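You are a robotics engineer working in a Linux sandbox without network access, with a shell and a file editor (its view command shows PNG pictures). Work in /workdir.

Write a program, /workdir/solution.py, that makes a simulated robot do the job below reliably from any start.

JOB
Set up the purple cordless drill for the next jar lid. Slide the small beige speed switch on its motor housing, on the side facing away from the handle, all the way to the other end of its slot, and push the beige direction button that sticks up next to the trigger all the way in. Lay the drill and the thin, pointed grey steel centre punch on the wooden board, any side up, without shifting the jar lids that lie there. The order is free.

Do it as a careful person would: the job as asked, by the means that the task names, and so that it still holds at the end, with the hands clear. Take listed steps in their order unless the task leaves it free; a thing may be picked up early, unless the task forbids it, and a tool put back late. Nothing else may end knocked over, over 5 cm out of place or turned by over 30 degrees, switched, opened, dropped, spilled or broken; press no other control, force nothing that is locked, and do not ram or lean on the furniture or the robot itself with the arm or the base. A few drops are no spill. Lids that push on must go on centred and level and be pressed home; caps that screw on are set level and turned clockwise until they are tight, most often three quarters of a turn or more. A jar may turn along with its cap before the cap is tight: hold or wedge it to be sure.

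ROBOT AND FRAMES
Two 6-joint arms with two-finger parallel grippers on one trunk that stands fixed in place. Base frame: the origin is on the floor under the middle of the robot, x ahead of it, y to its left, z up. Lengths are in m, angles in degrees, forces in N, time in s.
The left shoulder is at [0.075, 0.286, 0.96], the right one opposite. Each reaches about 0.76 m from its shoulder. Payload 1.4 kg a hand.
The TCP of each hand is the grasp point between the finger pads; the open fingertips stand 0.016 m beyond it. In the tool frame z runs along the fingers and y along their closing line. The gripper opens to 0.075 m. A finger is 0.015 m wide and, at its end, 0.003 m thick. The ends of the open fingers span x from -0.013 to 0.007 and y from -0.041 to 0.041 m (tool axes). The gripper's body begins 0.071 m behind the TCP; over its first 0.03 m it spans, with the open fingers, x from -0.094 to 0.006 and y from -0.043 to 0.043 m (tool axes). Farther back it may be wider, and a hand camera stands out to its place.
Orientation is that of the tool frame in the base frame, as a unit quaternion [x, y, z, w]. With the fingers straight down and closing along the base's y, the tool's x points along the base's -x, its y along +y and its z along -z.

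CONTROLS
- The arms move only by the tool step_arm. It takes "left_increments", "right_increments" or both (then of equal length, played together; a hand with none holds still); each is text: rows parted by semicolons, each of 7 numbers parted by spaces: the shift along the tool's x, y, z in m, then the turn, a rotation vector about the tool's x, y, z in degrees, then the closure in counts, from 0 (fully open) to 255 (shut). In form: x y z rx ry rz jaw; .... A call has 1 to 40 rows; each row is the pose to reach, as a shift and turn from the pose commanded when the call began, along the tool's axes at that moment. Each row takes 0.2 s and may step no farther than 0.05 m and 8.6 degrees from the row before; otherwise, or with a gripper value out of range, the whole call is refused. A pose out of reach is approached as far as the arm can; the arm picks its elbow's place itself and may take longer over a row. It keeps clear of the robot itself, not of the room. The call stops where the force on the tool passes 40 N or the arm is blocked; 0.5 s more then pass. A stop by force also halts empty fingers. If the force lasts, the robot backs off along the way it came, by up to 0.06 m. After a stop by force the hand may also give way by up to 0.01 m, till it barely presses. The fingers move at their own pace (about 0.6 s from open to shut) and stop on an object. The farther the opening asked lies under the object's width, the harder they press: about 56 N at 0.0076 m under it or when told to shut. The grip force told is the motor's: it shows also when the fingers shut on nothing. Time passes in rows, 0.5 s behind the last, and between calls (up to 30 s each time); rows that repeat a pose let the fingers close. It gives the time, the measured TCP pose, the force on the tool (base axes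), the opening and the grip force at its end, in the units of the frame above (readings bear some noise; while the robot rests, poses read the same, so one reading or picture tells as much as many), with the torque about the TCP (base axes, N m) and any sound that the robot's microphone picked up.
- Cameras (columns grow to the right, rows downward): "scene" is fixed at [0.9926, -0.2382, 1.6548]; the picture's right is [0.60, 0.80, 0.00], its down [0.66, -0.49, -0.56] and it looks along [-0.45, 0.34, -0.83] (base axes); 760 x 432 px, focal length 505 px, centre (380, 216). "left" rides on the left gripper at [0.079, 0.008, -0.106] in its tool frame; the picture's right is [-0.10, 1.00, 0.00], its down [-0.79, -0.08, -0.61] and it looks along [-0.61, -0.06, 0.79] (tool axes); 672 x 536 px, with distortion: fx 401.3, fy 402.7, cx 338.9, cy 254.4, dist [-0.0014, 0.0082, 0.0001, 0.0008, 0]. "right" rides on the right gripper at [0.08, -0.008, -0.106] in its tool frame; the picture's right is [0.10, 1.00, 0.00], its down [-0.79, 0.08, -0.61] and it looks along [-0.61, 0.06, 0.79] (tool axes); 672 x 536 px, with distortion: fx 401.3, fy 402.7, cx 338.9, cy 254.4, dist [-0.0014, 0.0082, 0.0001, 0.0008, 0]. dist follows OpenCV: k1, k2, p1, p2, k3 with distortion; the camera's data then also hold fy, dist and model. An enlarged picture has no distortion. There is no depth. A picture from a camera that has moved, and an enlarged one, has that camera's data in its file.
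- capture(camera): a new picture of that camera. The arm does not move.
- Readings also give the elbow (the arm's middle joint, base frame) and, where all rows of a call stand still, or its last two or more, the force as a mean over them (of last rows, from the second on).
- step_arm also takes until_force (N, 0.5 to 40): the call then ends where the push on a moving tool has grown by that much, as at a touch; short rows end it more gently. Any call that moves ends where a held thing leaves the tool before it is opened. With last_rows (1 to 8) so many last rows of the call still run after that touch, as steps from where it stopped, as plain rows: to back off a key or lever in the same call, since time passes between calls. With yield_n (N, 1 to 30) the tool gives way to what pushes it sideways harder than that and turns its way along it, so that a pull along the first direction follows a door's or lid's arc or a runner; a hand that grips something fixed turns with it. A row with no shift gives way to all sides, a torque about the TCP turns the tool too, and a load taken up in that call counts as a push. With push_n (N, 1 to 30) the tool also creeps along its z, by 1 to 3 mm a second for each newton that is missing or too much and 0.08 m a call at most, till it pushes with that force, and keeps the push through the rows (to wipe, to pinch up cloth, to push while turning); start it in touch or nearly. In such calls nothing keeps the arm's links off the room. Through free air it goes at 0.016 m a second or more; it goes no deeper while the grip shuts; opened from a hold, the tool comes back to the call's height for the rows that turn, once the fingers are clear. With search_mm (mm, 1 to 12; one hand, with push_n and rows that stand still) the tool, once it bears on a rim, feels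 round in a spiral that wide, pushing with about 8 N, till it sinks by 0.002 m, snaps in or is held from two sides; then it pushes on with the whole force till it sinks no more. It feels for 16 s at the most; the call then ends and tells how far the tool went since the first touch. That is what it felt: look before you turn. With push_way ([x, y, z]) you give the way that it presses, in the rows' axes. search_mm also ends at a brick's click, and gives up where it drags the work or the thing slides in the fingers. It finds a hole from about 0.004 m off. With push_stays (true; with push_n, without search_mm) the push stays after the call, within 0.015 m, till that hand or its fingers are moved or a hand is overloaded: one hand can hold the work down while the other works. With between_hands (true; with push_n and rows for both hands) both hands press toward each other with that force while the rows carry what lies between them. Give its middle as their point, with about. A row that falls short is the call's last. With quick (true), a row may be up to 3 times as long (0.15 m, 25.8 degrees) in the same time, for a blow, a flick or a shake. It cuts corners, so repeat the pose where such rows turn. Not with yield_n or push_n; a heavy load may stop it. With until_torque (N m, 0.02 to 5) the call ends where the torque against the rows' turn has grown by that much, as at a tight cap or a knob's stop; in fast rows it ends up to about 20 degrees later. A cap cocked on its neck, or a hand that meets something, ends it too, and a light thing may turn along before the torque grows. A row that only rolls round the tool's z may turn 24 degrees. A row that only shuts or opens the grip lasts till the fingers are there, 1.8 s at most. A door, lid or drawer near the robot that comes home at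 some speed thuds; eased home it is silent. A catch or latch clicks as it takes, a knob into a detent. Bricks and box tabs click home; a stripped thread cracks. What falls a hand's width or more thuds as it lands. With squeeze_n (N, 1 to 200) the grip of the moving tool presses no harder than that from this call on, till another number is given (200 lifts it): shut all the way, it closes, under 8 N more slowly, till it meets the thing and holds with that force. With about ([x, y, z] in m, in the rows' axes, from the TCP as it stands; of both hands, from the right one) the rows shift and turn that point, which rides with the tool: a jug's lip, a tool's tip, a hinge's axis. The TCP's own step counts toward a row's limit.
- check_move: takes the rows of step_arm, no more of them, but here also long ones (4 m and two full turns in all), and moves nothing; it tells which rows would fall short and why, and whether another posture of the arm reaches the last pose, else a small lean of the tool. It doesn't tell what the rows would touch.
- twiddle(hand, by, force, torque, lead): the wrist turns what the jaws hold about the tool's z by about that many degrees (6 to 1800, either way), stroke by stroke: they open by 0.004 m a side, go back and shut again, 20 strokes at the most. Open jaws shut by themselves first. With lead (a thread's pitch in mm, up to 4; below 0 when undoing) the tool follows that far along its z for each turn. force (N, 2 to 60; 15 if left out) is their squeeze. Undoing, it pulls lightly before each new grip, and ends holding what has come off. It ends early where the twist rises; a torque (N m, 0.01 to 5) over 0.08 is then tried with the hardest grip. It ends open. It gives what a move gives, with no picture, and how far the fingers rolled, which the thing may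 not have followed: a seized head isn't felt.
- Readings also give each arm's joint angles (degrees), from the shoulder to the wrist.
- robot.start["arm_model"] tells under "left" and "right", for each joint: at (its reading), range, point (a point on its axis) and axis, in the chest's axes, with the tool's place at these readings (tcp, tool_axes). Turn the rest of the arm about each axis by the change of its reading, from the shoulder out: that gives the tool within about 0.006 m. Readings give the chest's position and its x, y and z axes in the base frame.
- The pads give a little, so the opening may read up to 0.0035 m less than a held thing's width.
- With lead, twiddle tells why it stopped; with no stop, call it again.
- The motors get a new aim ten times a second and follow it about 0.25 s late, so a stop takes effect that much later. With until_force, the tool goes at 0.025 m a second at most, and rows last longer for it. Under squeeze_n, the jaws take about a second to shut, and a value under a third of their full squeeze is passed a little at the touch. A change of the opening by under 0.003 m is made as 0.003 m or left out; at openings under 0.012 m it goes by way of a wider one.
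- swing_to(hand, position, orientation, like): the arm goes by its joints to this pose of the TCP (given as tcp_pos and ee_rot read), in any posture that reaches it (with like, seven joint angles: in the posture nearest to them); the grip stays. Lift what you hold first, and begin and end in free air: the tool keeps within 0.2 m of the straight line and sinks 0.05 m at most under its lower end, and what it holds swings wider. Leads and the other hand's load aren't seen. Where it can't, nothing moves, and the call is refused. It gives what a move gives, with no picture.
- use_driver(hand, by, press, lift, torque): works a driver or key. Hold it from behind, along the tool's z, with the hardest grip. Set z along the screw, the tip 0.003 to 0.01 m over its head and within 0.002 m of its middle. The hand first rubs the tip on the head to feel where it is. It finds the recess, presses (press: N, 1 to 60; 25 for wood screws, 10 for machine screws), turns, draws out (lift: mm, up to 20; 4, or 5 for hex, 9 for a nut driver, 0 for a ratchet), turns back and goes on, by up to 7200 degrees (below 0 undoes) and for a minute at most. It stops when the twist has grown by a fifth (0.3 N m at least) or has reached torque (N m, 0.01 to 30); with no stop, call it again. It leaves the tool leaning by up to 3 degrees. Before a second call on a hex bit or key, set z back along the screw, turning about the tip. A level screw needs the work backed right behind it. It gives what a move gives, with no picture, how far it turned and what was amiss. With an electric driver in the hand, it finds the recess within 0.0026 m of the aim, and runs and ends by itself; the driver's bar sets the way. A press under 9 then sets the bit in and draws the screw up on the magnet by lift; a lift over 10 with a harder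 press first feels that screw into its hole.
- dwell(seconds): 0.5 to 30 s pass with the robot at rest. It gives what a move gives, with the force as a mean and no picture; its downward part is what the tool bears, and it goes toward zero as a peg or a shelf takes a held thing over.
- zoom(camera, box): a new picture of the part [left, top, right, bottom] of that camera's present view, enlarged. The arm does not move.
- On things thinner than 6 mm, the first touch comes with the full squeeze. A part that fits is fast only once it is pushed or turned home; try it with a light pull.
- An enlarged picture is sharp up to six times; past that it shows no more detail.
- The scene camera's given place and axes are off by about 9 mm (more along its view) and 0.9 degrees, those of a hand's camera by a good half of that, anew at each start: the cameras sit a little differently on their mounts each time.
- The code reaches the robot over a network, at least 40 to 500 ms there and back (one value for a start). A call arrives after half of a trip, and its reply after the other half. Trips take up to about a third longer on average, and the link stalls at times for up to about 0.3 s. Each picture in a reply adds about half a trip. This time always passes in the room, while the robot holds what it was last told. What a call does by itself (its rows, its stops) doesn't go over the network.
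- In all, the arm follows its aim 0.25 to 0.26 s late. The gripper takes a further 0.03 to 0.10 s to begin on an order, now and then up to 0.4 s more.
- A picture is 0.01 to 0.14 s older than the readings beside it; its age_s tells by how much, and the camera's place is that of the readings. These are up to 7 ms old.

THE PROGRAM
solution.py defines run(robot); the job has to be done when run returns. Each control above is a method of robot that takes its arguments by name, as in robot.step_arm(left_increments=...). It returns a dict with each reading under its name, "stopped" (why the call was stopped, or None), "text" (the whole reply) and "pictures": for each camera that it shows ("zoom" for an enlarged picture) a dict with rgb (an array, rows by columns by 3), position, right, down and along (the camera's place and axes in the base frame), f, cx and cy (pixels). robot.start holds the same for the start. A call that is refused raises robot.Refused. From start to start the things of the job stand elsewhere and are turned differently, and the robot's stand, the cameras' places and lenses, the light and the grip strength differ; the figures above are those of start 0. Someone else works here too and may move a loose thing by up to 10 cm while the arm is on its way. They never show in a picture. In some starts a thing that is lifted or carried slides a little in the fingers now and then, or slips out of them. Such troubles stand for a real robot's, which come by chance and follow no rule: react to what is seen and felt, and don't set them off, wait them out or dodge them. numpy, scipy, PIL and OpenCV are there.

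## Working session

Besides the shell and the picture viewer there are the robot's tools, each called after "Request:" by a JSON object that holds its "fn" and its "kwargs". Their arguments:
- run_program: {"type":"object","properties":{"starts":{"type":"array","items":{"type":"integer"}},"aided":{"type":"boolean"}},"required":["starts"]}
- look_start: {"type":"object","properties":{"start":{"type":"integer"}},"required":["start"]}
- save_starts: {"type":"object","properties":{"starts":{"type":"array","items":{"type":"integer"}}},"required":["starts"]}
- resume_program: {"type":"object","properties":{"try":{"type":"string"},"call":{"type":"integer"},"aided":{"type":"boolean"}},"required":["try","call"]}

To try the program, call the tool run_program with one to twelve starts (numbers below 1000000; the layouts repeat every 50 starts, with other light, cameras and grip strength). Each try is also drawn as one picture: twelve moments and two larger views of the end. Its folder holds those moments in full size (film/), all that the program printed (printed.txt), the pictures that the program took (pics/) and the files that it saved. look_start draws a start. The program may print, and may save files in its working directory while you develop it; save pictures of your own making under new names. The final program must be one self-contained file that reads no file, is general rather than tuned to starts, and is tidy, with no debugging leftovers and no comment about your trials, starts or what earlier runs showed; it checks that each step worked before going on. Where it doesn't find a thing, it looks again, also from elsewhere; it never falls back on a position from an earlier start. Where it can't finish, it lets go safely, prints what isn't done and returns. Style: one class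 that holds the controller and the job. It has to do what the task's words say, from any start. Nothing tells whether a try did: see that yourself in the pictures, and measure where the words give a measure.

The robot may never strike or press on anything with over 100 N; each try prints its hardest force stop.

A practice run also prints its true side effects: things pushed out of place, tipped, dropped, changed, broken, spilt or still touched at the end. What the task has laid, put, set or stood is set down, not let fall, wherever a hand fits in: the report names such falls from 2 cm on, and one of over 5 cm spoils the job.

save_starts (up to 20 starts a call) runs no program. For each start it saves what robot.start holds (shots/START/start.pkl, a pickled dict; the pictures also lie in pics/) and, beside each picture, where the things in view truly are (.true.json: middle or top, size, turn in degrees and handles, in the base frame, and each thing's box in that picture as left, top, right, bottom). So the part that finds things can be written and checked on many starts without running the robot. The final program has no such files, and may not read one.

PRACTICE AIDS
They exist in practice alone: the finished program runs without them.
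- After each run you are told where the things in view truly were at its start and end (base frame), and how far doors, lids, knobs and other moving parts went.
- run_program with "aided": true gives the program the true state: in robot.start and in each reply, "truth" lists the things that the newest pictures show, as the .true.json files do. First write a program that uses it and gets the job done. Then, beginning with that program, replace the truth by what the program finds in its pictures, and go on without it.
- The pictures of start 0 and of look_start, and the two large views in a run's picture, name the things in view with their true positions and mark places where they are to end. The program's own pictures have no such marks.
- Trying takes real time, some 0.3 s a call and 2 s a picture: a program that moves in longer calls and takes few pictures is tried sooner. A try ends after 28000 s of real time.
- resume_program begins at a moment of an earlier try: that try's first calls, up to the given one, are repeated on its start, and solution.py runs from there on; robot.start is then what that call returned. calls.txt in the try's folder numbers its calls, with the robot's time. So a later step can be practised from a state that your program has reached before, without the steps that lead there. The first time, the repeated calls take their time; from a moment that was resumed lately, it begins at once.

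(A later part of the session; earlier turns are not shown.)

Request:
{"fn": "run_program", "kwargs": {"starts": [1,2,4,7,13,19,24,30,33,37,42,44], "aided": true}}

```text
start 1: the program ran to its end; ended at 12 s after 10 calls; force stops 0; side effects: none; picture: runs/015_start1/film.png
truly, at the start (base frame, m): drill speed switch middle [0.527, -0.214, 0.793], slid to 0.0 (shut 0.0, open 0.009); cordless drill middle [0.601, -0.16, 0.793], turned 135.0 degrees; backing board top [0.446, 0.253, 0.793], turned -37.0 degrees; centre punch middle [0.202, 0.034, 0.765], turned -50.0 degrees; pine backing board middle [0.487, 0.223, 0.776], turned -37.0 degrees; screw band middle [0.515, 0.151, 0.801], turned 24.0 degrees; drilled jar lid middle [0.515, 0.151, 0.796], turned 24.0 degrees; chalk marker middle [0.283, 0.398, 0.768], turned -41.0 degrees; drill chuck middle [0.489, -0.134, 0.793], turned to -0.0 degrees (shut 0.0, open 360.0); tall chalkboard sticker middle [0.198, 0.425, 0.761], turned -49.0 degrees; marker cap middle [0.316, 0.437, 0.768], turned -41.0 degrees
truly, at the end (base frame, m): drill speed switch middle [0.527, -0.214, 0.793], slid to 0.0 (shut 0.0, open 0.009); cordless drill middle [0.601, -0.16, 0.793], turned 135.0 degrees; backing board top [0.446, 0.253, 0.793], turned -37.0 degrees; centre punch middle [0.202, 0.034, 0.765], turned -50.0 degrees; pine backing board middle [0.487, 0.223, 0.776], turned -37.0 degrees; screw band middle [0.515, 0.151, 0.801], turned 24.0 degrees; drilled jar lid middle [0.515, 0.151, 0.796], turned 24.0 degrees; chalk marker middle [0.283, 0.398, 0.768], turned -41.0 degrees; drill chuck middle [0.489, -0.134, 0.793], turned to -0.0 degrees (shut 0.0, open 360.0); tall chalkboard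 sticker middle [0.198, 0.425, 0.761], turned -49.0 degrees; marker cap middle [0.316, 0.437, 0.768], turned -41.0 degrees; oval chalkboard sticker middle [0.151, 0.461, 0.761], turned -49.0 degrees
truly, parts that move: drill speed switch slides from 0 (shut) to 9 (open) mm: 0 at the start, 0 to 0 on the way, 0 at the end; drill chuck turns from 0 (shut) to 360 (open) degrees: -0 at the start, -0 to -0 on the way, -0 at the end; binder cover turns from 0 (shut) to 100 (open) degrees: -0 at the start, -0 to -0 on the way, -0 at the end
  servo [ 0.2 -1.1 10.2] [ 0.1 -0.5 -0.1] [-1.3, 1.2, 1.8] None REACH
  servo [-9.2  9.6 62.6] [ 0.1 -0.4  0. ] [0.9, 0.1, 2.5] None REACH

start 2: the program ran to its end; ended at 11 s after 10 calls; force stops 0; side effects: none; picture: runs/015_start2/film.png
truly, at the start (base frame, m): drill speed switch middle [0.563, -0.249, 0.793], slid to 0.0 (shut 0.0, open 0.009); drill direction switch middle [0.611, -0.212, 0.797], slid to 0.004 (shut -0.004, open 0.004); cordless drill middle [0.637, -0.195, 0.793], turned 135.0 degrees; backing board top [0.605, 0.25, 0.793], turned -58.0 degrees; centre punch middle [0.377, 0.104, 0.765], turned 102.0 degrees; pine backing board middle [0.632, 0.208, 0.776], turned -58.0 degrees; chalk marker middle [0.318, 0.363, 0.768], turned -41.0 degrees; tall chalkboard sticker middle [0.234, 0.39, 0.761], turned -49.0 degrees; drill chuck middle [0.525, -0.169, 0.793], turned to -0.0 degrees (shut 0.0, open 360.0); marker cap middle [0.352, 0.401, 0.768], turned -41.0 degrees; screw band middle [0.632, 0.131, 0.801], turned 3.0 degrees; drilled jar lid middle [0.632, 0.131, 0.796], turned 3.0 degrees; oval chalkboard sticker middle [0.186, 0.426, 0.761], turned -49.0 degrees; sticker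 card middle [0.262, 0.453, 0.76], turned -49.0 degrees
truly, at the end (base frame, m): drill speed switch middle [0.563, -0.249, 0.793], slid to 0.0 (shut 0.0, open 0.009); drill direction switch middle [0.611, -0.212, 0.797], slid to 0.004 (shut -0.004, open 0.004); cordless drill middle [0.637, -0.195, 0.793], turned 135.0 degrees; backing board top [0.605, 0.25, 0.793], turned -58.0 degrees; centre punch middle [0.377, 0.104, 0.765], turned 102.0 degrees; pine backing board middle [0.632, 0.208, 0.776], turned -58.0 degrees; screw band middle [0.632, 0.131, 0.801], turned 3.0 degrees; drilled jar lid middle [0.632, 0.131, 0.796], turned 3.0 degrees; chalk marker middle [0.318, 0.363, 0.768], turned -41.0 degrees; marker cap middle [0.352, 0.401, 0.768], turned -41.0 degrees; tall chalkboard sticker middle [0.234, 0.39, 0.761], turned -49.0 degrees; drill chuck middle [0.525, -0.169, 0.793], turned to -0.0 degrees (shut 0.0, open 360.0); sticker card middle [0.262, 0.453, 0.76], turned -49.0 degrees; oval chalkboard sticker middle [0.327, 0.47, 0.761], turned -49.0 degrees; long chalkboard sticker middle [0.276, 0.464, 0.761], turned -49.0 degrees; oval chalkboard sticker middle [0.186, 0.426, 0.761], turned -49.0 degrees
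truly, parts that move: drill speed switch slides from 0 (shut) to 9 (open) mm: 0 at the start, 0 to 0 on the way, 0 at the end; drill direction switch slides from -4 (shut) to 4 (open) mm: 4 at the start, 4 to 4 on the way, 4 at the end; drill chuck turns from 0 (shut) to 360 (open) degrees: -0 at the start, -0 to -0 on the way, -0 at the end; binder cover turns from 0 (shut) to 100 (open) degrees: -0 at the start, -0 to -0 on the way, -0 at the end; drill trigger slides from 0 (shut) to 7 (open) mm: -0 at the start, -0 to -0 on the way, -0 at the end
  servo [ 2.4 -2.1  1.9] [-0.2 -0.4 -0. ] [0.8, -0.3, 2.5] None 
  servo [-1.2 -0.3  0.3] [-0.3 -0.   0.2] [-3.8, 4.1, 1.1] None

start 4: the program ran to its end; ended at 12 s after 10 calls; force stops 0; side effects: none; picture: runs/015_start4/film.png
truly, at the start (base frame, m): drill speed switch middle [0.633, -0.249, 0.793], slid to 0.0 (shut 0.0, open 0.009); drill direction switch middle [0.682, -0.212, 0.797], slid to 0.004 (shut -0.004, open 0.004); cordless drill middle [0.707, -0.195, 0.793], turned 135.0 degrees; backing board top [0.609, 0.208, 0.793], turned 40.0 degrees; centre punch middle [0.53, -0.034, 0.765], turned 90.0 degrees; pine backing board middle [0.647, 0.241, 0.776], turned 40.0 degrees; chalk marker middle [0.389, 0.363, 0.768], turned -41.0 degrees; tall chalkboard sticker middle [0.304, 0.39, 0.761], turned -49.0 degrees; oval chalkboard sticker middle [0.257, 0.426, 0.761], turned -49.0 degrees; marker cap middle [0.422, 0.401, 0.768], turned -41.0 degrees; sticker card middle [0.332, 0.453, 0.76], turned -49.0 degrees; oval chalkboard sticker middle [0.293, 0.457, 0.761], turned -49.0 degrees
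truly, at the end (base frame, m): drill speed switch middle [0.633, -0.249, 0.793], slid to 0.0 (shut 0.0, open 0.009); drill direction switch middle [0.682, -0.212, 0.797], slid to 0.004 (shut -0.004, open 0.004); cordless drill middle [0.707, -0.195, 0.793], turned 135.0 degrees; backing board top [0.609, 0.208, 0.793], turned 40.0 degrees; centre punch middle [0.53, -0.034, 0.765], turned 90.0 degrees; pine backing board middle [0.647, 0.241, 0.776], turned 40.0 degrees; drill chuck middle [0.595, -0.169, 0.793], turned to -0.0 degrees (shut 0.0, open 360.0); drill trigger middle [0.683, -0.187, 0.793], slid to -0.0 (shut 0.0, open 0.007); binder cover middle [0.176, 0.644, 0.792], turned to -0.0 degrees (shut 0.0, open 100.0); battery pack middle [0.78, -0.131, 0.793], turned 135.0 degrees; punched card page middle [0.18, 0.641, 0.764], turned -39.0 degrees; ring binder middle [0.177, 0.643, 0.774], turned -39.0 degrees; binder spine middle [0.108, 0.699, 0.776], turned to -0.0 degrees (shut 0.0, open 88.0); oval chalkboard sticker middle [0.257, 0.426, 0.761], turned -49.0 degrees; oval chalkboard sticker middle [0.293, 0.457, 0.761], turned -49.0 degrees; sticker card middle [0.332, 0.453, 0.76], turned -49.0 degrees
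truly, parts that move: drill speed switch slides from 0 (shut) to 9 (open) mm: 0 at the start, 0 to 0 on the way, 0 at the end; drill direction switch slides from -4 (shut) to 4 (open) mm: 4 at the start, 4 to 4 on the way, 4 at the end; binder cover turns from 0 (shut) to 100 (open) degrees: -0 at the start, -0 to -0 on the way, -0 at the end; binder spine turns from 0 (shut) to 88 (open) degrees: -0 at the start, -0 to -0 on the way, -0 at the end; drill chuck turns from 0 (shut) to 360 (open) degrees: -0 at the start, -0 to -0 on the way, -0 at the end; drill trigger slides from 0 (shut) to 7 (open) mm: -0 at the start, -0 to -0 on the way, -0 at the end
  servo [1.7 1.8 3.9] [ 0.3 -0.2 -0.1] [-4.2, -0.8, 0.6] None 
  servo [-0.6 -3.2 -0.6] [-0.3 -0.1 -0.3] [-8.2, -3.4, 1.2] None

start 7: the program ran to its end; ended at 11 s after 9 calls; force stops 0; side effects: none; picture: runs/015_start7/film.png
truly, at the start (base frame, m): drill speed switch middle [0.598, -0.214, 0.793], slid to 0.0 (shut 0.0, open 0.009); drill direction switch middle [0.647, -0.176, 0.797], slid to 0.004 (shut -0.004, open 0.004); cordless drill middle [0.672, -0.16, 0.793], turned 135.0 degrees; backing board top [0.62, 0.179, 0.793], turned 34.0 degrees; centre punch middle [0.402, 0.014, 0.765], turned 158.0 degrees; pine backing board middle [0.661, 0.208, 0.776], turned 34.0 degrees; drill chuck middle [0.56, -0.134, 0.793], turned to -0.0 degrees (shut 0.0, open 360.0); drill trigger middle [0.648, -0.151, 0.793], slid to -0.0 (shut 0.0, open 0.007)
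truly, at the end (base frame, m): drill direction switch middle [0.647, -0.176, 0.797], slid to 0.004 (shut -0.004, open 0.004); cordless drill middle [0.672, -0.16, 0.793], turned 135.0 degrees; backing board top [0.62, 0.179, 0.793], turned 34.0 degrees; centre punch middle [0.402, 0.014, 0.765], turned 158.0 degrees; pine backing board middle [0.661, 0.208, 0.776], turned 34.0 degrees; drill chuck middle [0.56, -0.134, 0.793], turned to -0.0 degrees (shut 0.0, open 360.0); drill trigger middle [0.648, -0.151, 0.793], slid to -0.0 (shut 0.0, open 0.007); battery pack middle [0.745, -0.096, 0.793], turned 135.0 degrees; screw band middle [0.738, 0.212, 0.801], turned 96.0 degrees; drilled jar lid middle [0.738, 0.212, 0.796], turned 96.0 degrees
truly, parts that move: drill speed switch slides from 0 (shut) to 9 (open) mm: 0 at the start, 0 to 0 on the way, 0 at the end; drill direction switch slides from -4 (shut) to 4 (open) mm: 4 at the start, 4 to 4 on the way, 4 at the end; drill chuck turns from 0 (shut) to 360 (open) degrees: -0 at the start, -0 to -0 on the way, -0 at the end; drill trigger slides from 0 (shut) to 7 (open) mm: -0 at the start, -0 to -0 on the way, -0 at the end
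  servo [1.4 0.1 0.9] [-0.1 -0.6 -0.1] [-1.1, -0.3, 2.0] None 
  servo [-5.9  4.5 -3. ] [-0.7  0.8  0. ] [-3.6, 2.9, 2.4] None

start 13: the program ran to its end; ended at 8 s after 10 calls; force stops 0; side effects: none; picture: runs/015_start13/film.png
truly, at the start (base frame, m): cordless drill middle [0.637, -0.195, 0.793], turned 135.0 degrees; backing board top [0.522, 0.186, 0.793], turned 49.0 degrees; centre punch middle [0.237, 0.058, 0.765], turned -93.0 degrees; pine backing board middle [0.554, 0.225, 0.776], turned 49.0 degrees; chalk marker middle [0.318, 0.363, 0.768], turned -41.0 degrees; drill chuck middle [0.525, -0.169, 0.793], turned to -0.0 degrees (shut 0.0, open 360.0)
truly, at the end (base frame, m): cordless drill middle [0.637, -0.195, 0.793], turned 135.0 degrees; backing board top [0.522, 0.186, 0.793], turned 49.0 degrees; centre punch middle [0.237, 0.058, 0.765], turned -93.0 degrees; pine backing board middle [0.554, 0.225, 0.776], turned 49.0 degrees; chalk marker middle [0.318, 0.363, 0.768], turned -41.0 degrees; drill chuck middle [0.525, -0.169, 0.793], turned to -0.0 degrees (shut 0.0, open 360.0); screw band middle [0.627, 0.247, 0.801], turned 110.0 degrees; drilled jar lid middle [0.627, 0.247, 0.796], turned 110.0 degrees; drill trigger middle [0.612, -0.186, 0.793], slid to -0.0 (shut 0.0, open 0.007)
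truly, parts that move: drill chuck turns from 0 (shut) to 360 (open) degrees: -0 at the start, -0 to -0 on the way, -0 at the end; drill trigger slides from 0 (shut) to 7 (open) mm: -0 at the start, -0 to -0 on the way, -0 at the end
  servo [0.6 1.1 1.5] [-0.2  0.  -0. ] [-0.3, -0.8, 1.2] None 
  servo [0.7 0.8 0.4] [-0.2  0.   0.1] [1.5, -2.0, 1.3] None

start 19: the program ran to its end; ended at 10 s after 10 calls; force stops 0; side effects: none; picture: runs/015_start19/film.png
truly, at the start (base frame, m): drill speed switch middle [0.222, -0.524, 0.793], slid to 0.0 (shut 0.0, open 0.009); drill direction switch middle [0.283, -0.532, 0.797], slid to 0.004 (shut -0.004, open 0.004); cordless drill middle [0.312, -0.538, 0.793], turned 90.0 degrees; backing board top [0.59, -0.172, 0.793], turned -106.0 degrees; centre punch middle [0.201, -0.058, 0.765], turned 92.0 degrees; pine backing board middle [0.577, -0.22, 0.776], turned -106.0 degrees; drill chuck middle [0.251, -0.441, 0.793], turned to -0.0 degrees (shut 0.0, open 360.0); chalk marker middle [0.482, 0.081, 0.768], turned -86.0 degrees; drill trigger middle [0.301, -0.515, 0.793], slid to -0.0 (shut 0.0, open 0.007); tall chalkboard sticker middle [0.441, 0.16, 0.761], turned -94.0 degrees; screw band middle [0.52, -0.272, 0.801], turned -44.0 degrees; drilled jar lid middle [0.52, -0.272, 0.796], turned -44.0 degrees; marker cap middle [0.532, 0.085, 0.768], turned -86.0 degrees; oval chalkboard sticker middle [0.433, 0.22, 0.761], turned -94.0 degrees; battery pack middle [0.409, -0.544, 0.793], turned 90.0 degrees; sticker card middle [0.505, 0.185, 0.76], turned -94.0 degrees
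truly, at the end (base frame, m): drill speed switch middle [0.222, -0.524, 0.793], slid to 0.0 (shut 0.0, open 0.009); drill direction switch middle [0.283, -0.532, 0.797], slid to 0.004 (shut -0.004, open 0.004); cordless drill middle [0.312, -0.538, 0.793], turned 90.0 degrees; backing board top [0.59, -0.172, 0.793], turned -106.0 degrees; centre punch middle [0.201, -0.058, 0.765], turned 92.0 degrees; pine backing board middle [0.577, -0.22, 0.776], turned -106.0 degrees; chalk marker middle [0.482, 0.081, 0.768], turned -86.0 degrees; tall chalkboard sticker middle [0.441, 0.16, 0.761], turned -94.0 degrees; drill chuck middle [0.251, -0.441, 0.793], turned to -0.0 degrees (shut 0.0, open 360.0); screw band middle [0.52, -0.272, 0.801], turned -44.0 degrees; drilled jar lid middle [0.52, -0.272, 0.796], turned -44.0 degrees; marker cap middle [0.532, 0.085, 0.768], turned -86.0 degrees; oval chalkboard sticker middle [0.433, 0.22, 0.761], turned -94.0 degrees; sticker card middle [0.505, 0.185, 0.76], turned -94.0 degrees; oval chalkboard sticker middle [0.48, 0.216, 0.761], turned -94.0 degrees; long chalkboard sticker middle [0.524, 0.183, 0.761], turned -94.0 degrees
truly, parts that move: drill speed switch slides from 0 (shut) to 9 (open) mm: 0 at the start, 0 to 0 on the way, 0 at the end; drill direction switch slides from -4 (shut) to 4 (open) mm: 4 at the start, 4 to 4 on the way, 4 at the end; drill chuck turns from 0 (shut) to 360 (open) degrees: -0 at the start, -0 to -0 on the way, -0 at the end; drill trigger slides from 0 (shut) to 7 (open) mm: -0 at the start, -0 to -0 on the way, -0 at the end; binder spine turns from 0 (shut) to 88 (open) degrees: -0 at the start, -0 to -0 on the way, -0 at the end
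  servo [0.8 2.  9.7] [ 0.2 -0.5  0.1] [-1.7, -0.6, 1.6] None REACH
  servo [  1.3 -12.3  62.9] [ 0.2 -0.5  0.1] [-0.8, -0.6, 2.2] None REACH

start 24: the program ran to its end; ended at 9 s after 10 calls; force stops 0; side effects: none; picture: runs/015_start24/film.png
truly, at the start (base frame, m): drill speed switch middle [0.563, -0.249, 0.793], slid to 0.0 (shut 0.0, open 0.009); drill direction switch middle [0.611, -0.212, 0.797], slid to 0.004 (shut -0.004, open 0.004); cordless drill middle [0.637, -0.195, 0.793], turned 135.0 degrees; backing board top [0.521, 0.224, 0.793], turned -17.0 degrees; centre punch middle [0.319, -0.017, 0.765], turned 96.0 degrees; pine backing board middle [0.569, 0.21, 0.776], turned -17.0 degrees; chalk marker middle [0.318, 0.363, 0.768], turned -41.0 degrees; screw band middle [0.62, 0.153, 0.801], turned 44.0 degrees; drilled jar lid middle [0.62, 0.153, 0.796], turned 44.0 degrees; marker cap middle [0.352, 0.401, 0.768], turned -41.0 degrees; tall chalkboard sticker middle [0.234, 0.39, 0.761], turned -49.0 degrees; drill chuck middle [0.525, -0.169, 0.793], turned to -0.0 degrees (shut 0.0, open 360.0); oval chalkboard sticker middle [0.186, 0.426, 0.761], turned -49.0 degrees; sticker card middle [0.262, 0.453, 0.76], turned -49.0 degrees; long chalkboard sticker middle [0.276, 0.464, 0.761], turned -49.0 degrees; oval chalkboard sticker middle [0.222, 0.457, 0.761], turned -49.0 degrees
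truly, at the end (base frame, m): drill speed switch middle [0.563, -0.249, 0.793], slid to 0.0 (shut 0.0, open 0.009); drill direction switch middle [0.611, -0.212, 0.797], slid to 0.004 (shut -0.004, open 0.004); cordless drill middle [0.637, -0.195, 0.793], turned 135.0 degrees; backing board top [0.521, 0.224, 0.793], turned -17.0 degrees; centre punch middle [0.319, -0.017, 0.765], turned 96.0 degrees; pine backing board middle [0.569, 0.21, 0.776], turned -17.0 degrees; drill chuck middle [0.525, -0.169, 0.793], turned to -0.0 degrees (shut 0.0, open 360.0); screw band middle [0.62, 0.153, 0.801], turned 44.0 degrees; drilled jar lid middle [0.62, 0.153, 0.796], turned 44.0 degrees; chalk marker middle [0.318, 0.363, 0.768], turned -41.0 degrees; drill trigger middle [0.612, -0.187, 0.793], slid to -0.0 (shut 0.0, open 0.007); tall chalkboard sticker middle [0.234, 0.39, 0.761], turned -49.0 degrees; marker cap middle [0.352, 0.401, 0.768], turned -41.0 degrees; battery pack middle [0.709, -0.131, 0.793], turned 135.0 degrees; oval chalkboard sticker middle [0.186, 0.426, 0.761], turned -49.0 degrees; sticker card middle [0.262, 0.453, 0.76], turned -49.0 degrees
truly, parts that move: drill speed switch slides from 0 (shut) to 9 (open) mm: 0 at the start, 0 to 0 on the way, 0 at the end; drill direction switch slides from -4 (shut) to 4 (open) mm: 4 at the start, 4 to 4 on the way, 4 at the end; drill chuck turns from 0 (shut) to 360 (open) degrees: -0 at the start, -0 to -0 on the way, -0 at the end; binder cover turns from 0 (shut) to 100 (open) degrees: -0 at the start, -0 to -0 on the way, -0 at the end; binder spine turns from 0 (shut) to 88 (open) degrees: -0 at the start, -0 to -0 on the way, -0 at the end; drill trigger slides from 0 (shut) to 7 (open) mm: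 -0 at the start, -0 to -0 on the way, -0 at the end
  servo [ 0.4 -1.5  4.4] [-0.2 -0.7  0.5] [0.6, 0.7, 2.4] None 
  servo [-2.5  3.1 -2.3] [0.4 0.3 0.6] [-3.3, 4.1, 1.4] None

start 30: the program ran to its end; ended at 11 s after 10 calls; force stops 0; side effects: none; picture: runs/015_start30/film.png
truly, at the start (base frame, m): drill speed switch middle [0.563, -0.249, 0.793], slid to 0.0 (shut 0.0, open 0.009); drill direction switch middle [0.611, -0.212, 0.797], slid to 0.004 (shut -0.004, open 0.004); cordless drill middle [0.637, -0.195, 0.793], turned 135.0 degrees; backing board top [0.58, 0.21, 0.793], turned 15.0 degrees; centre punch middle [0.35, 0.063, 0.765], turned -58.0 degrees; pine backing board middle [0.628, 0.224, 0.776], turned 15.0 degrees; drill chuck middle [0.525, -0.169, 0.793], turned to -0.0 degrees (shut 0.0, open 360.0); drill trigger middle [0.612, -0.187, 0.793], slid to -0.0 (shut 0.0, open 0.007); chalk marker middle [0.318, 0.363, 0.768], turned -41.0 degrees; tall chalkboard sticker middle [0.234, 0.39, 0.761], turned -49.0 degrees; marker cap middle [0.352, 0.401, 0.768], turned -41.0 degrees
truly, at the end (base frame, m): drill direction switch middle [0.611, -0.212, 0.797], slid to 0.004 (shut -0.004, open 0.004); cordless drill middle [0.637, -0.195, 0.793], turned 135.0 degrees; backing board top [0.58, 0.21, 0.793], turned 15.0 degrees; centre punch middle [0.35, 0.063, 0.765], turned -58.0 degrees; pine backing board middle [0.628, 0.224, 0.776], turned 15.0 degrees; chalk marker middle [0.318, 0.363, 0.768], turned -41.0 degrees; marker cap middle [0.352, 0.401, 0.768], turned -41.0 degrees; tall chalkboard sticker middle [0.234, 0.39, 0.761], turned -49.0 degrees; drill chuck middle [0.525, -0.169,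 0.793], turned to -0.0 degrees (shut 0.0, open 360.0); oval chalkboard sticker middle [0.186, 0.426, 0.761], turned -49.0 degrees; sticker card middle [0.262, 0.453, 0.76], turned -49.0 degrees; long chalkboard sticker middle [0.276, 0.464, 0.761], turned -49.0 degrees; oval chalkboard sticker middle [0.327, 0.47, 0.761], turned -49.0 degrees; screw band middle [0.702, 0.202, 0.801], turned 77.0 degrees; drilled jar lid middle [0.702, 0.202, 0.796], turned 77.0 degrees; oval chalkboard sticker middle [0.222, 0.457, 0.761], turned -49.0 degrees
truly, parts that move: drill speed switch slides from 0 (shut) to 9 (open) mm: 0 at the start, 0 to 0 on the way, 0 at the end; drill direction switch slides from -4 (shut) to 4 (open) mm: 4 at the start, 4 to 4 on the way, 4 at the end; drill chuck turns from 0 (shut) to 360 (open) degrees: -0 at the start, -0 to -0 on the way, -0 at the end; drill trigger slides from 0 (shut) to 7 (open) mm: -0 at the start, -0 to -0 on the way, -0 at the end; binder cover turns from 0 (shut) to 100 (open) degrees: -0 at the start, -0 to -0 on the way, -0 at the end
  servo [ 0.3 -1.1  7.4] [-0.3 -1.   0.1] [0.5, -0.1, 1.7] None 
  servo [-2.7  3.4 -4.5] [0.7 0.6 0.2] [-2.4, 3.1, 2.1] None

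start 33: the program ran to its end; ended at 13 s after 10 calls; force stops 0; side effects: none; picture: runs/015_start33/film.png
truly, at the start (base frame, m): drill speed switch middle [0.527, -0.214, 0.793], slid to 0.0 (shut 0.0, open 0.009); drill direction switch middle [0.576, -0.176, 0.797], slid to 0.004 (shut -0.004, open 0.004); cordless drill middle [0.601, -0.16, 0.793], turned 135.0 degrees; backing board top [0.536, 0.292, 0.793], turned -97.0 degrees; centre punch middle [0.265, 0.05, 0.765], turned 49.0 degrees; pine backing board middle [0.531, 0.243, 0.776], turned -97.0 degrees; drill chuck middle [0.489, -0.134, 0.793], turned to -0.0 degrees (shut 0.0, open 360.0); screw band middle [0.483, 0.183, 0.801], turned -36.0 degrees; drilled jar lid middle [0.483, 0.183, 0.796], turned -36.0 degrees; drill trigger middle [0.577, -0.151, 0.793], slid to -0.0 (shut 0.0, open 0.007); screw band middle [0.574, 0.079, 0.801], turned -22.0 degrees; pilot-holed jar lid middle [0.574, 0.079, 0.796], turned -22.0 degrees; chalk marker middle [0.283, 0.398, 0.768], turned -41.0 degrees; marker cap middle [0.316, 0.437, 0.768], turned -41.0 degrees; battery pack middle [0.674, -0.096, 0.793], turned 135.0 degrees
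truly, at the end (base frame, m): drill speed switch middle [0.527, -0.214, 0.793], slid to 0.0 (shut 0.0, open 0.009); cordless drill middle [0.601, -0.16, 0.793], turned 135.0 degrees; backing board top [0.536, 0.292, 0.793], turned -97.0 degrees; centre punch middle [0.265, 0.05, 0.765], turned 49.0 degrees; pine backing board middle [0.531, 0.243, 0.776], turned -97.0 degrees; oval chalkboard sticker middle [0.187, 0.492, 0.761], turned -49.0 degrees; binder cover middle [0.07, 0.679, 0.792], turned to -0.0 degrees (shut 0.0, open 100.0); oval chalkboard sticker middle [0.151, 0.461, 0.761], turned -49.0 degrees; sticker card middle [0.226, 0.488, 0.76], turned -49.0 degrees; long chalkboard sticker middle [0.241, 0.5, 0.761], turned -49.0 degrees; punched card page middle [0.074, 0.676, 0.764], turned -39.0 degrees; tall chalkboard sticker middle [0.198, 0.425, 0.761], turned -49.0 degrees; screw band middle [0.483, 0.183, 0.801], turned -36.0 degrees; drilled jar lid middle [0.483, 0.183, 0.796], turned -36.0 degrees; drill chuck middle [0.489, -0.134, 0.793], turned to -0.0 degrees (shut 0.0, open 360.0); ring binder middle [0.071, 0.679, 0.774], turned -39.0 degrees
truly, parts that move: drill speed switch slides from 0 (shut) to 9 (open) mm: 0 at the start, 0 to 0 on the way, 0 at the end; drill direction switch slides from -4 (shut) to 4 (open) mm: 4 at the start, 4 to 4 on the way, 4 at the end; drill chuck turns from 0 (shut) to 360 (open) degrees: -0 at the start, -0 to -0 on the way, -0 at the end; drill trigger slides from 0 (shut) to 7 (open) mm: -0 at the start, -0 to -0 on the way, -0 at the end; binder cover turns from 0 (shut) to 100 (open) degrees: -0 at the start, -0 to -0 on the way, -0 at the end
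  servo [1.9 1.6 4.5] [-0.1 -0.8  0.2] [1.2, 2.8, 1.3] None 
  servo [-5.5 -5.4  0.8] [ 0.5  0.4 -0.1] [-4.3, -5.2, 0.6] None REACH

start 37: the program ran to its end; ended at 10 s after 10 calls; force stops 0; side effects: none; picture: runs/015_start37/film.png
truly, at the start (base frame, m): drill speed switch middle [0.563, -0.249, 0.793], slid to 0.0 (shut 0.0, open 0.009); drill direction switch middle [0.611, -0.212, 0.797], slid to 0.004 (shut -0.004, open 0.004); cordless drill middle [0.637, -0.195, 0.793], turned 135.0 degrees; backing board top [0.539, 0.295, 0.793], turned -52.0 degrees; centre punch middle [0.33, 0.215, 0.765], turned -40.0 degrees; pine backing board middle [0.571, 0.256, 0.776], turned -52.0 degrees; chalk marker middle [0.318, 0.363, 0.768], turned -41.0 degrees; screw band middle [0.579, 0.18, 0.801], turned 9.0 degrees; drilled jar lid middle [0.579, 0.18, 0.796], turned 9.0 degrees; tall chalkboard sticker middle [0.234, 0.39, 0.761], turned -49.0 degrees; drill chuck middle [0.525, -0.169, 0.793], turned to -0.0 degrees (shut 0.0, open 360.0); marker cap middle [0.352, 0.401, 0.768], turned -41.0 degrees; oval chalkboard sticker middle [0.186, 0.426, 0.761], turned -49.0 degrees; sticker card middle [0.262, 0.453, 0.76], turned -49.0 degrees
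truly, at the end (base frame, m): drill direction switch middle [0.611, -0.212, 0.797], slid to 0.004 (shut -0.004, open 0.004); cordless drill middle [0.637, -0.195, 0.793], turned 135.0 degrees; backing board top [0.539, 0.295, 0.793], turned -52.0 degrees; centre punch middle [0.33, 0.215, 0.765], turned -40.0 degrees; pine backing board middle [0.571, 0.256, 0.776], turned -52.0 degrees; chalk marker middle [0.318, 0.363, 0.768], turned -41.0 degrees; tall chalkboard sticker middle [0.234, 0.39, 0.761], turned -49.0 degrees; marker cap middle [0.352, 0.401, 0.768], turned -41.0 degrees; sticker card middle [0.262, 0.453, 0.76], turned -49.0 degrees; oval chalkboard sticker middle [0.186, 0.426, 0.761], turned -49.0 degrees; long chalkboard sticker middle [0.276, 0.464, 0.761], turned -49.0 degrees; oval chalkboard sticker middle [0.327, 0.47, 0.761], turned -49.0 degrees; oval chalkboard sticker middle [0.222, 0.457, 0.761], turned -49.0 degrees; screw band middle [0.579, 0.18, 0.801], turned 9.0 degrees; drilled jar lid middle [0.579, 0.18, 0.796], turned 9.0 degrees; square chalkboard sticker middle [0.289, 0.516, 0.761], turned -49.0 degrees
truly, parts that move: drill speed switch slides from 0 (shut) to 9 (open) mm: 0 at the start, 0 to 0 on the way, 0 at the end; drill direction switch slides from -4 (shut) to 4 (open) mm: 4 at the start, 4 to 4 on the way, 4 at the end; drill chuck turns from 0 (shut) to 360 (open) degrees: -0 at the start, -0 to -0 on the way, -0 at the end; binder cover turns from 0 (shut) to 100 (open) degrees: -0 at the start, -0 to -0 on the way, -0 at the end
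  servo [-0.9 -0.1  2.4] [-0.2 -0.3  0. ] [0.9, -0.4, 3.2] None 
  servo [-2.9  2.  -0.6] [ 0.2 -0.   0.3] [0.7, 1.7, 1.4] None

start 42: the program ran to its end; ended at 8 s after 10 calls; force stops 0; side effects: none; picture: runs/015_start42/film.png
truly, at the start (base frame, m): drill speed switch middle [0.563, -0.249, 0.793], slid to 0.0 (shut 0.0, open 0.009); cordless drill middle [0.637, -0.195, 0.793], turned 135.0 degrees; backing board top [0.558, 0.224, 0.793], turned 58.0 degrees; centre punch middle [0.269, 0.089, 0.765], turned -130.0 degrees; pine backing board middle [0.584, 0.267, 0.776], turned 58.0 degrees; chalk marker middle [0.318, 0.363, 0.768], turned -41.0 degrees; marker cap middle [0.351, 0.401, 0.768], turned -41.0 degrees; tall chalkboard sticker middle [0.234, 0.39, 0.761], turned -49.0 degrees; drill chuck middle [0.525, -0.169, 0.793], turned to -0.0 degrees (shut 0.0, open 360.0); oval chalkboard sticker middle [0.186, 0.426, 0.761], turned -49.0 degrees; sticker card middle [0.261, 0.453, 0.76], turned -49.0 degrees; long chalkboard sticker middle [0.276, 0.464, 0.761], turned -49.0 degrees; oval chalkboard sticker middle [0.222, 0.457, 0.761], turned -49.0 degrees; oval chalkboard sticker middle [0.327, 0.47, 0.761], turned -49.0 degrees; screw band middle [0.653, 0.3, 0.801], turned 119.0 degrees; drilled jar lid middle [0.653, 0.3, 0.796], turned 119.0 degrees
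truly, at the end (base frame, m): drill speed switch middle [0.563, -0.249, 0.793], slid to 0.0 (shut 0.0, open 0.009); cordless drill middle [0.637, -0.195, 0.793], turned 135.0 degrees; backing board top [0.558, 0.224, 0.793], turned 58.0 degrees; centre punch middle [0.269, 0.089, 0.765], turned -130.0 degrees; pine backing board middle [0.584, 0.267, 0.776], turned 58.0 degrees; binder cover middle [0.105, 0.644, 0.792], turned to -0.0 degrees (shut 0.0, open 100.0); punched card page middle [0.109, 0.641, 0.764], turned -39.0 degrees; oval chalkboard sticker middle [0.222, 0.457, 0.761], turned -49.0 degrees; ring binder middle [0.106, 0.644, 0.774], turned -39.0 degrees; oval chalkboard sticker middle [0.186, 0.426, 0.761], turned -49.0 degrees; square chalkboard sticker middle [0.289, 0.516, 0.761], turned -49.0 degrees; sticker card middle [0.261, 0.453, 0.76], turned -49.0 degrees; long chalkboard sticker middle [0.276, 0.464, 0.761], turned -49.0 degrees; chalk marker middle [0.318, 0.363, 0.768], turned -41.0 degrees; tall chalkboard sticker middle [0.234, 0.39, 0.761], turned -49.0 degrees; oval chalkboard sticker middle [0.327, 0.47, 0.761], turned -49.0 degrees
truly, parts that move: drill speed switch slides from 0 (shut) to 9 (open) mm: 0 at the start, 0 to 0 on the way, 0 at the end; drill chuck turns from 0 (shut) to 360 (open) degrees: -0 at the start, -0 to -0 on the way, -0 at the end; binder cover turns from 0 (shut) to 100 (open) degrees: -0 at the start, -0 to -0 on the way, -0 at the end
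  servo [-0.1 -0.7  0.2] [ 0.  -0.2  0.1] [-0.1, 0.1, 2.6] None 
  servo [-3.  -1.9 -1.3] [-0.1  0.7 -0.1] [-3.3, -5.0, 1.2] None

start 44: the program ran to its end; ended at 8 s after 10 calls; force stops 0; side effects: none; picture: runs/015_start44/film.png
truly, at the start (base frame, m): cordless drill middle [0.672, -0.23, 0.793], turned 135.0 degrees; backing board top [0.721, 0.249, 0.793], turned -112.0 degrees; centre punch middle [0.379, 0.049, 0.765], turned -90.0 degrees; pine backing board middle [0.703, 0.203, 0.776], turned -112.0 degrees; chalk marker middle [0.354, 0.328, 0.768], turned -41.0 degrees; tall chalkboard sticker middle [0.269, 0.354, 0.761], turned -49.0 degrees; marker cap middle [0.387, 0.366, 0.768], turned -41.0 degrees; oval chalkboard sticker middle [0.221, 0.39, 0.761], turned -49.0 degrees; sticker card middle [0.297, 0.417, 0.76], turned -49.0 degrees; oval chalkboard sticker middle [0.257, 0.422, 0.761], turned -49.0 degrees; long chalkboard sticker middle [0.312, 0.429, 0.761], turned -49.0 degrees; screw band middle [0.64, 0.158, 0.801], turned -51.0 degrees; drilled jar lid middle [0.64, 0.158, 0.796], turned -51.0 degrees; oval chalkboard sticker middle [0.362, 0.435, 0.761], turned -49.0 degrees; drill chuck middle [0.56, -0.204, 0.793], turned to -0.0 degrees (shut 0.0, open 360.0)
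truly, at the end (base frame, m): cordless drill middle [0.672, -0.23, 0.793], turned 135.0 degrees; backing board top [0.721, 0.249, 0.793], turned -112.0 degrees; centre punch middle [0.379, 0.049, 0.765], turned -90.0 degrees; pine backing board middle [0.703, 0.203, 0.776], turned -112.0 degrees; chalk marker middle [0.354, 0.328, 0.768], turned -41.0 degrees; screw band middle [0.64, 0.158, 0.801], turned -51.0 degrees; drilled jar lid middle [0.64, 0.158, 0.796], turned -51.0 degrees; drill chuck middle [0.56, -0.204, 0.793], turned to -0.0 degrees (shut 0.0, open 360.0); marker cap middle [0.387, 0.366, 0.768], turned -41.0 degrees; screw band middle [0.701, 0.034, 0.801], turned -37.0 degrees; pilot-holed jar lid middle [0.701, 0.034, 0.796], turned -37.0 degrees; tall chalkboard sticker middle [0.269, 0.354, 0.761], turned -49.0 degrees; oval chalkboard sticker middle [0.221, 0.39, 0.761], turned -49.0 degrees; sticker card middle [0.297, 0.417, 0.76], turned -49.0 degrees; drill trigger middle [0.648, -0.222, 0.793], slid to -0.0 (shut 0.0, open 0.007); long chalkboard sticker middle [0.312, 0.429, 0.761], turned -49.0 degrees
truly, parts that move: drill chuck turns from 0 (shut) to 360 (open) degrees: -0 at the start, -0 to -0 on the way, -0 at the end; binder cover turns from 0 (shut) to 100 (open) degrees: -0 at the start, -0 to -0 on the way, -0 at the end; drill trigger slides from 0 (shut) to 7 (open) mm: -0 at the start, -0 to -0 on the way, -0 at the end; drill direction switch slides from -4 (shut) to 4 (open) mm: 4 at the start, 4 to 4 on the way, 4 at the end
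  servo [-0.4 -0.9  4. ] [-0.1 -0.2  0.2] [-1.7, 0.9, 1.2] None 
  servo [ 1.  -0.4 -0.2] [ 0.  -0.2  0.2] [0.3, -0.2, 1.8] None
```

```bash
cd /workdir; ls; ls dev; wc -l dev/*.py
```

```text
dev
pics
runs
shots
solution.py
start0
view
base.py
e1.py
e10.py
e2.py
e3.py
e4.py
e5.py
e6.py
e7.py
e8.py
e9.py
fpar.json
kin.py
lab.py
mk.sh
model.py
mont.py
par.json
t1.py
t2.py
t3.py
t4.py
t5.py
t6.py
tab.py
tab2.py
vis.py
vw.py
   58 dev/base.py
   20 dev/e1.py
   18 dev/e10.py
   19 dev/e2.py
   23 dev/e3.py
   19 dev/e4.py
   20 dev/e5.py
   44 dev/e6.py
   45 dev/e7.py
   13 dev/e8.py
   33 dev/e9.py
   37 dev/kin.py
   44 dev/lab.py
   43 dev/model.py
   13 dev/mont.py
   24 dev/t1.py
   37 dev/t2.py
   13 dev/t3.py
   54 dev/t4.py
   12 dev/t5.py
   17 dev/t6.py
   19 dev/tab.py
   16 dev/tab2.py
  155 dev/vis.py
   21 dev/vw.py
  817 total
```

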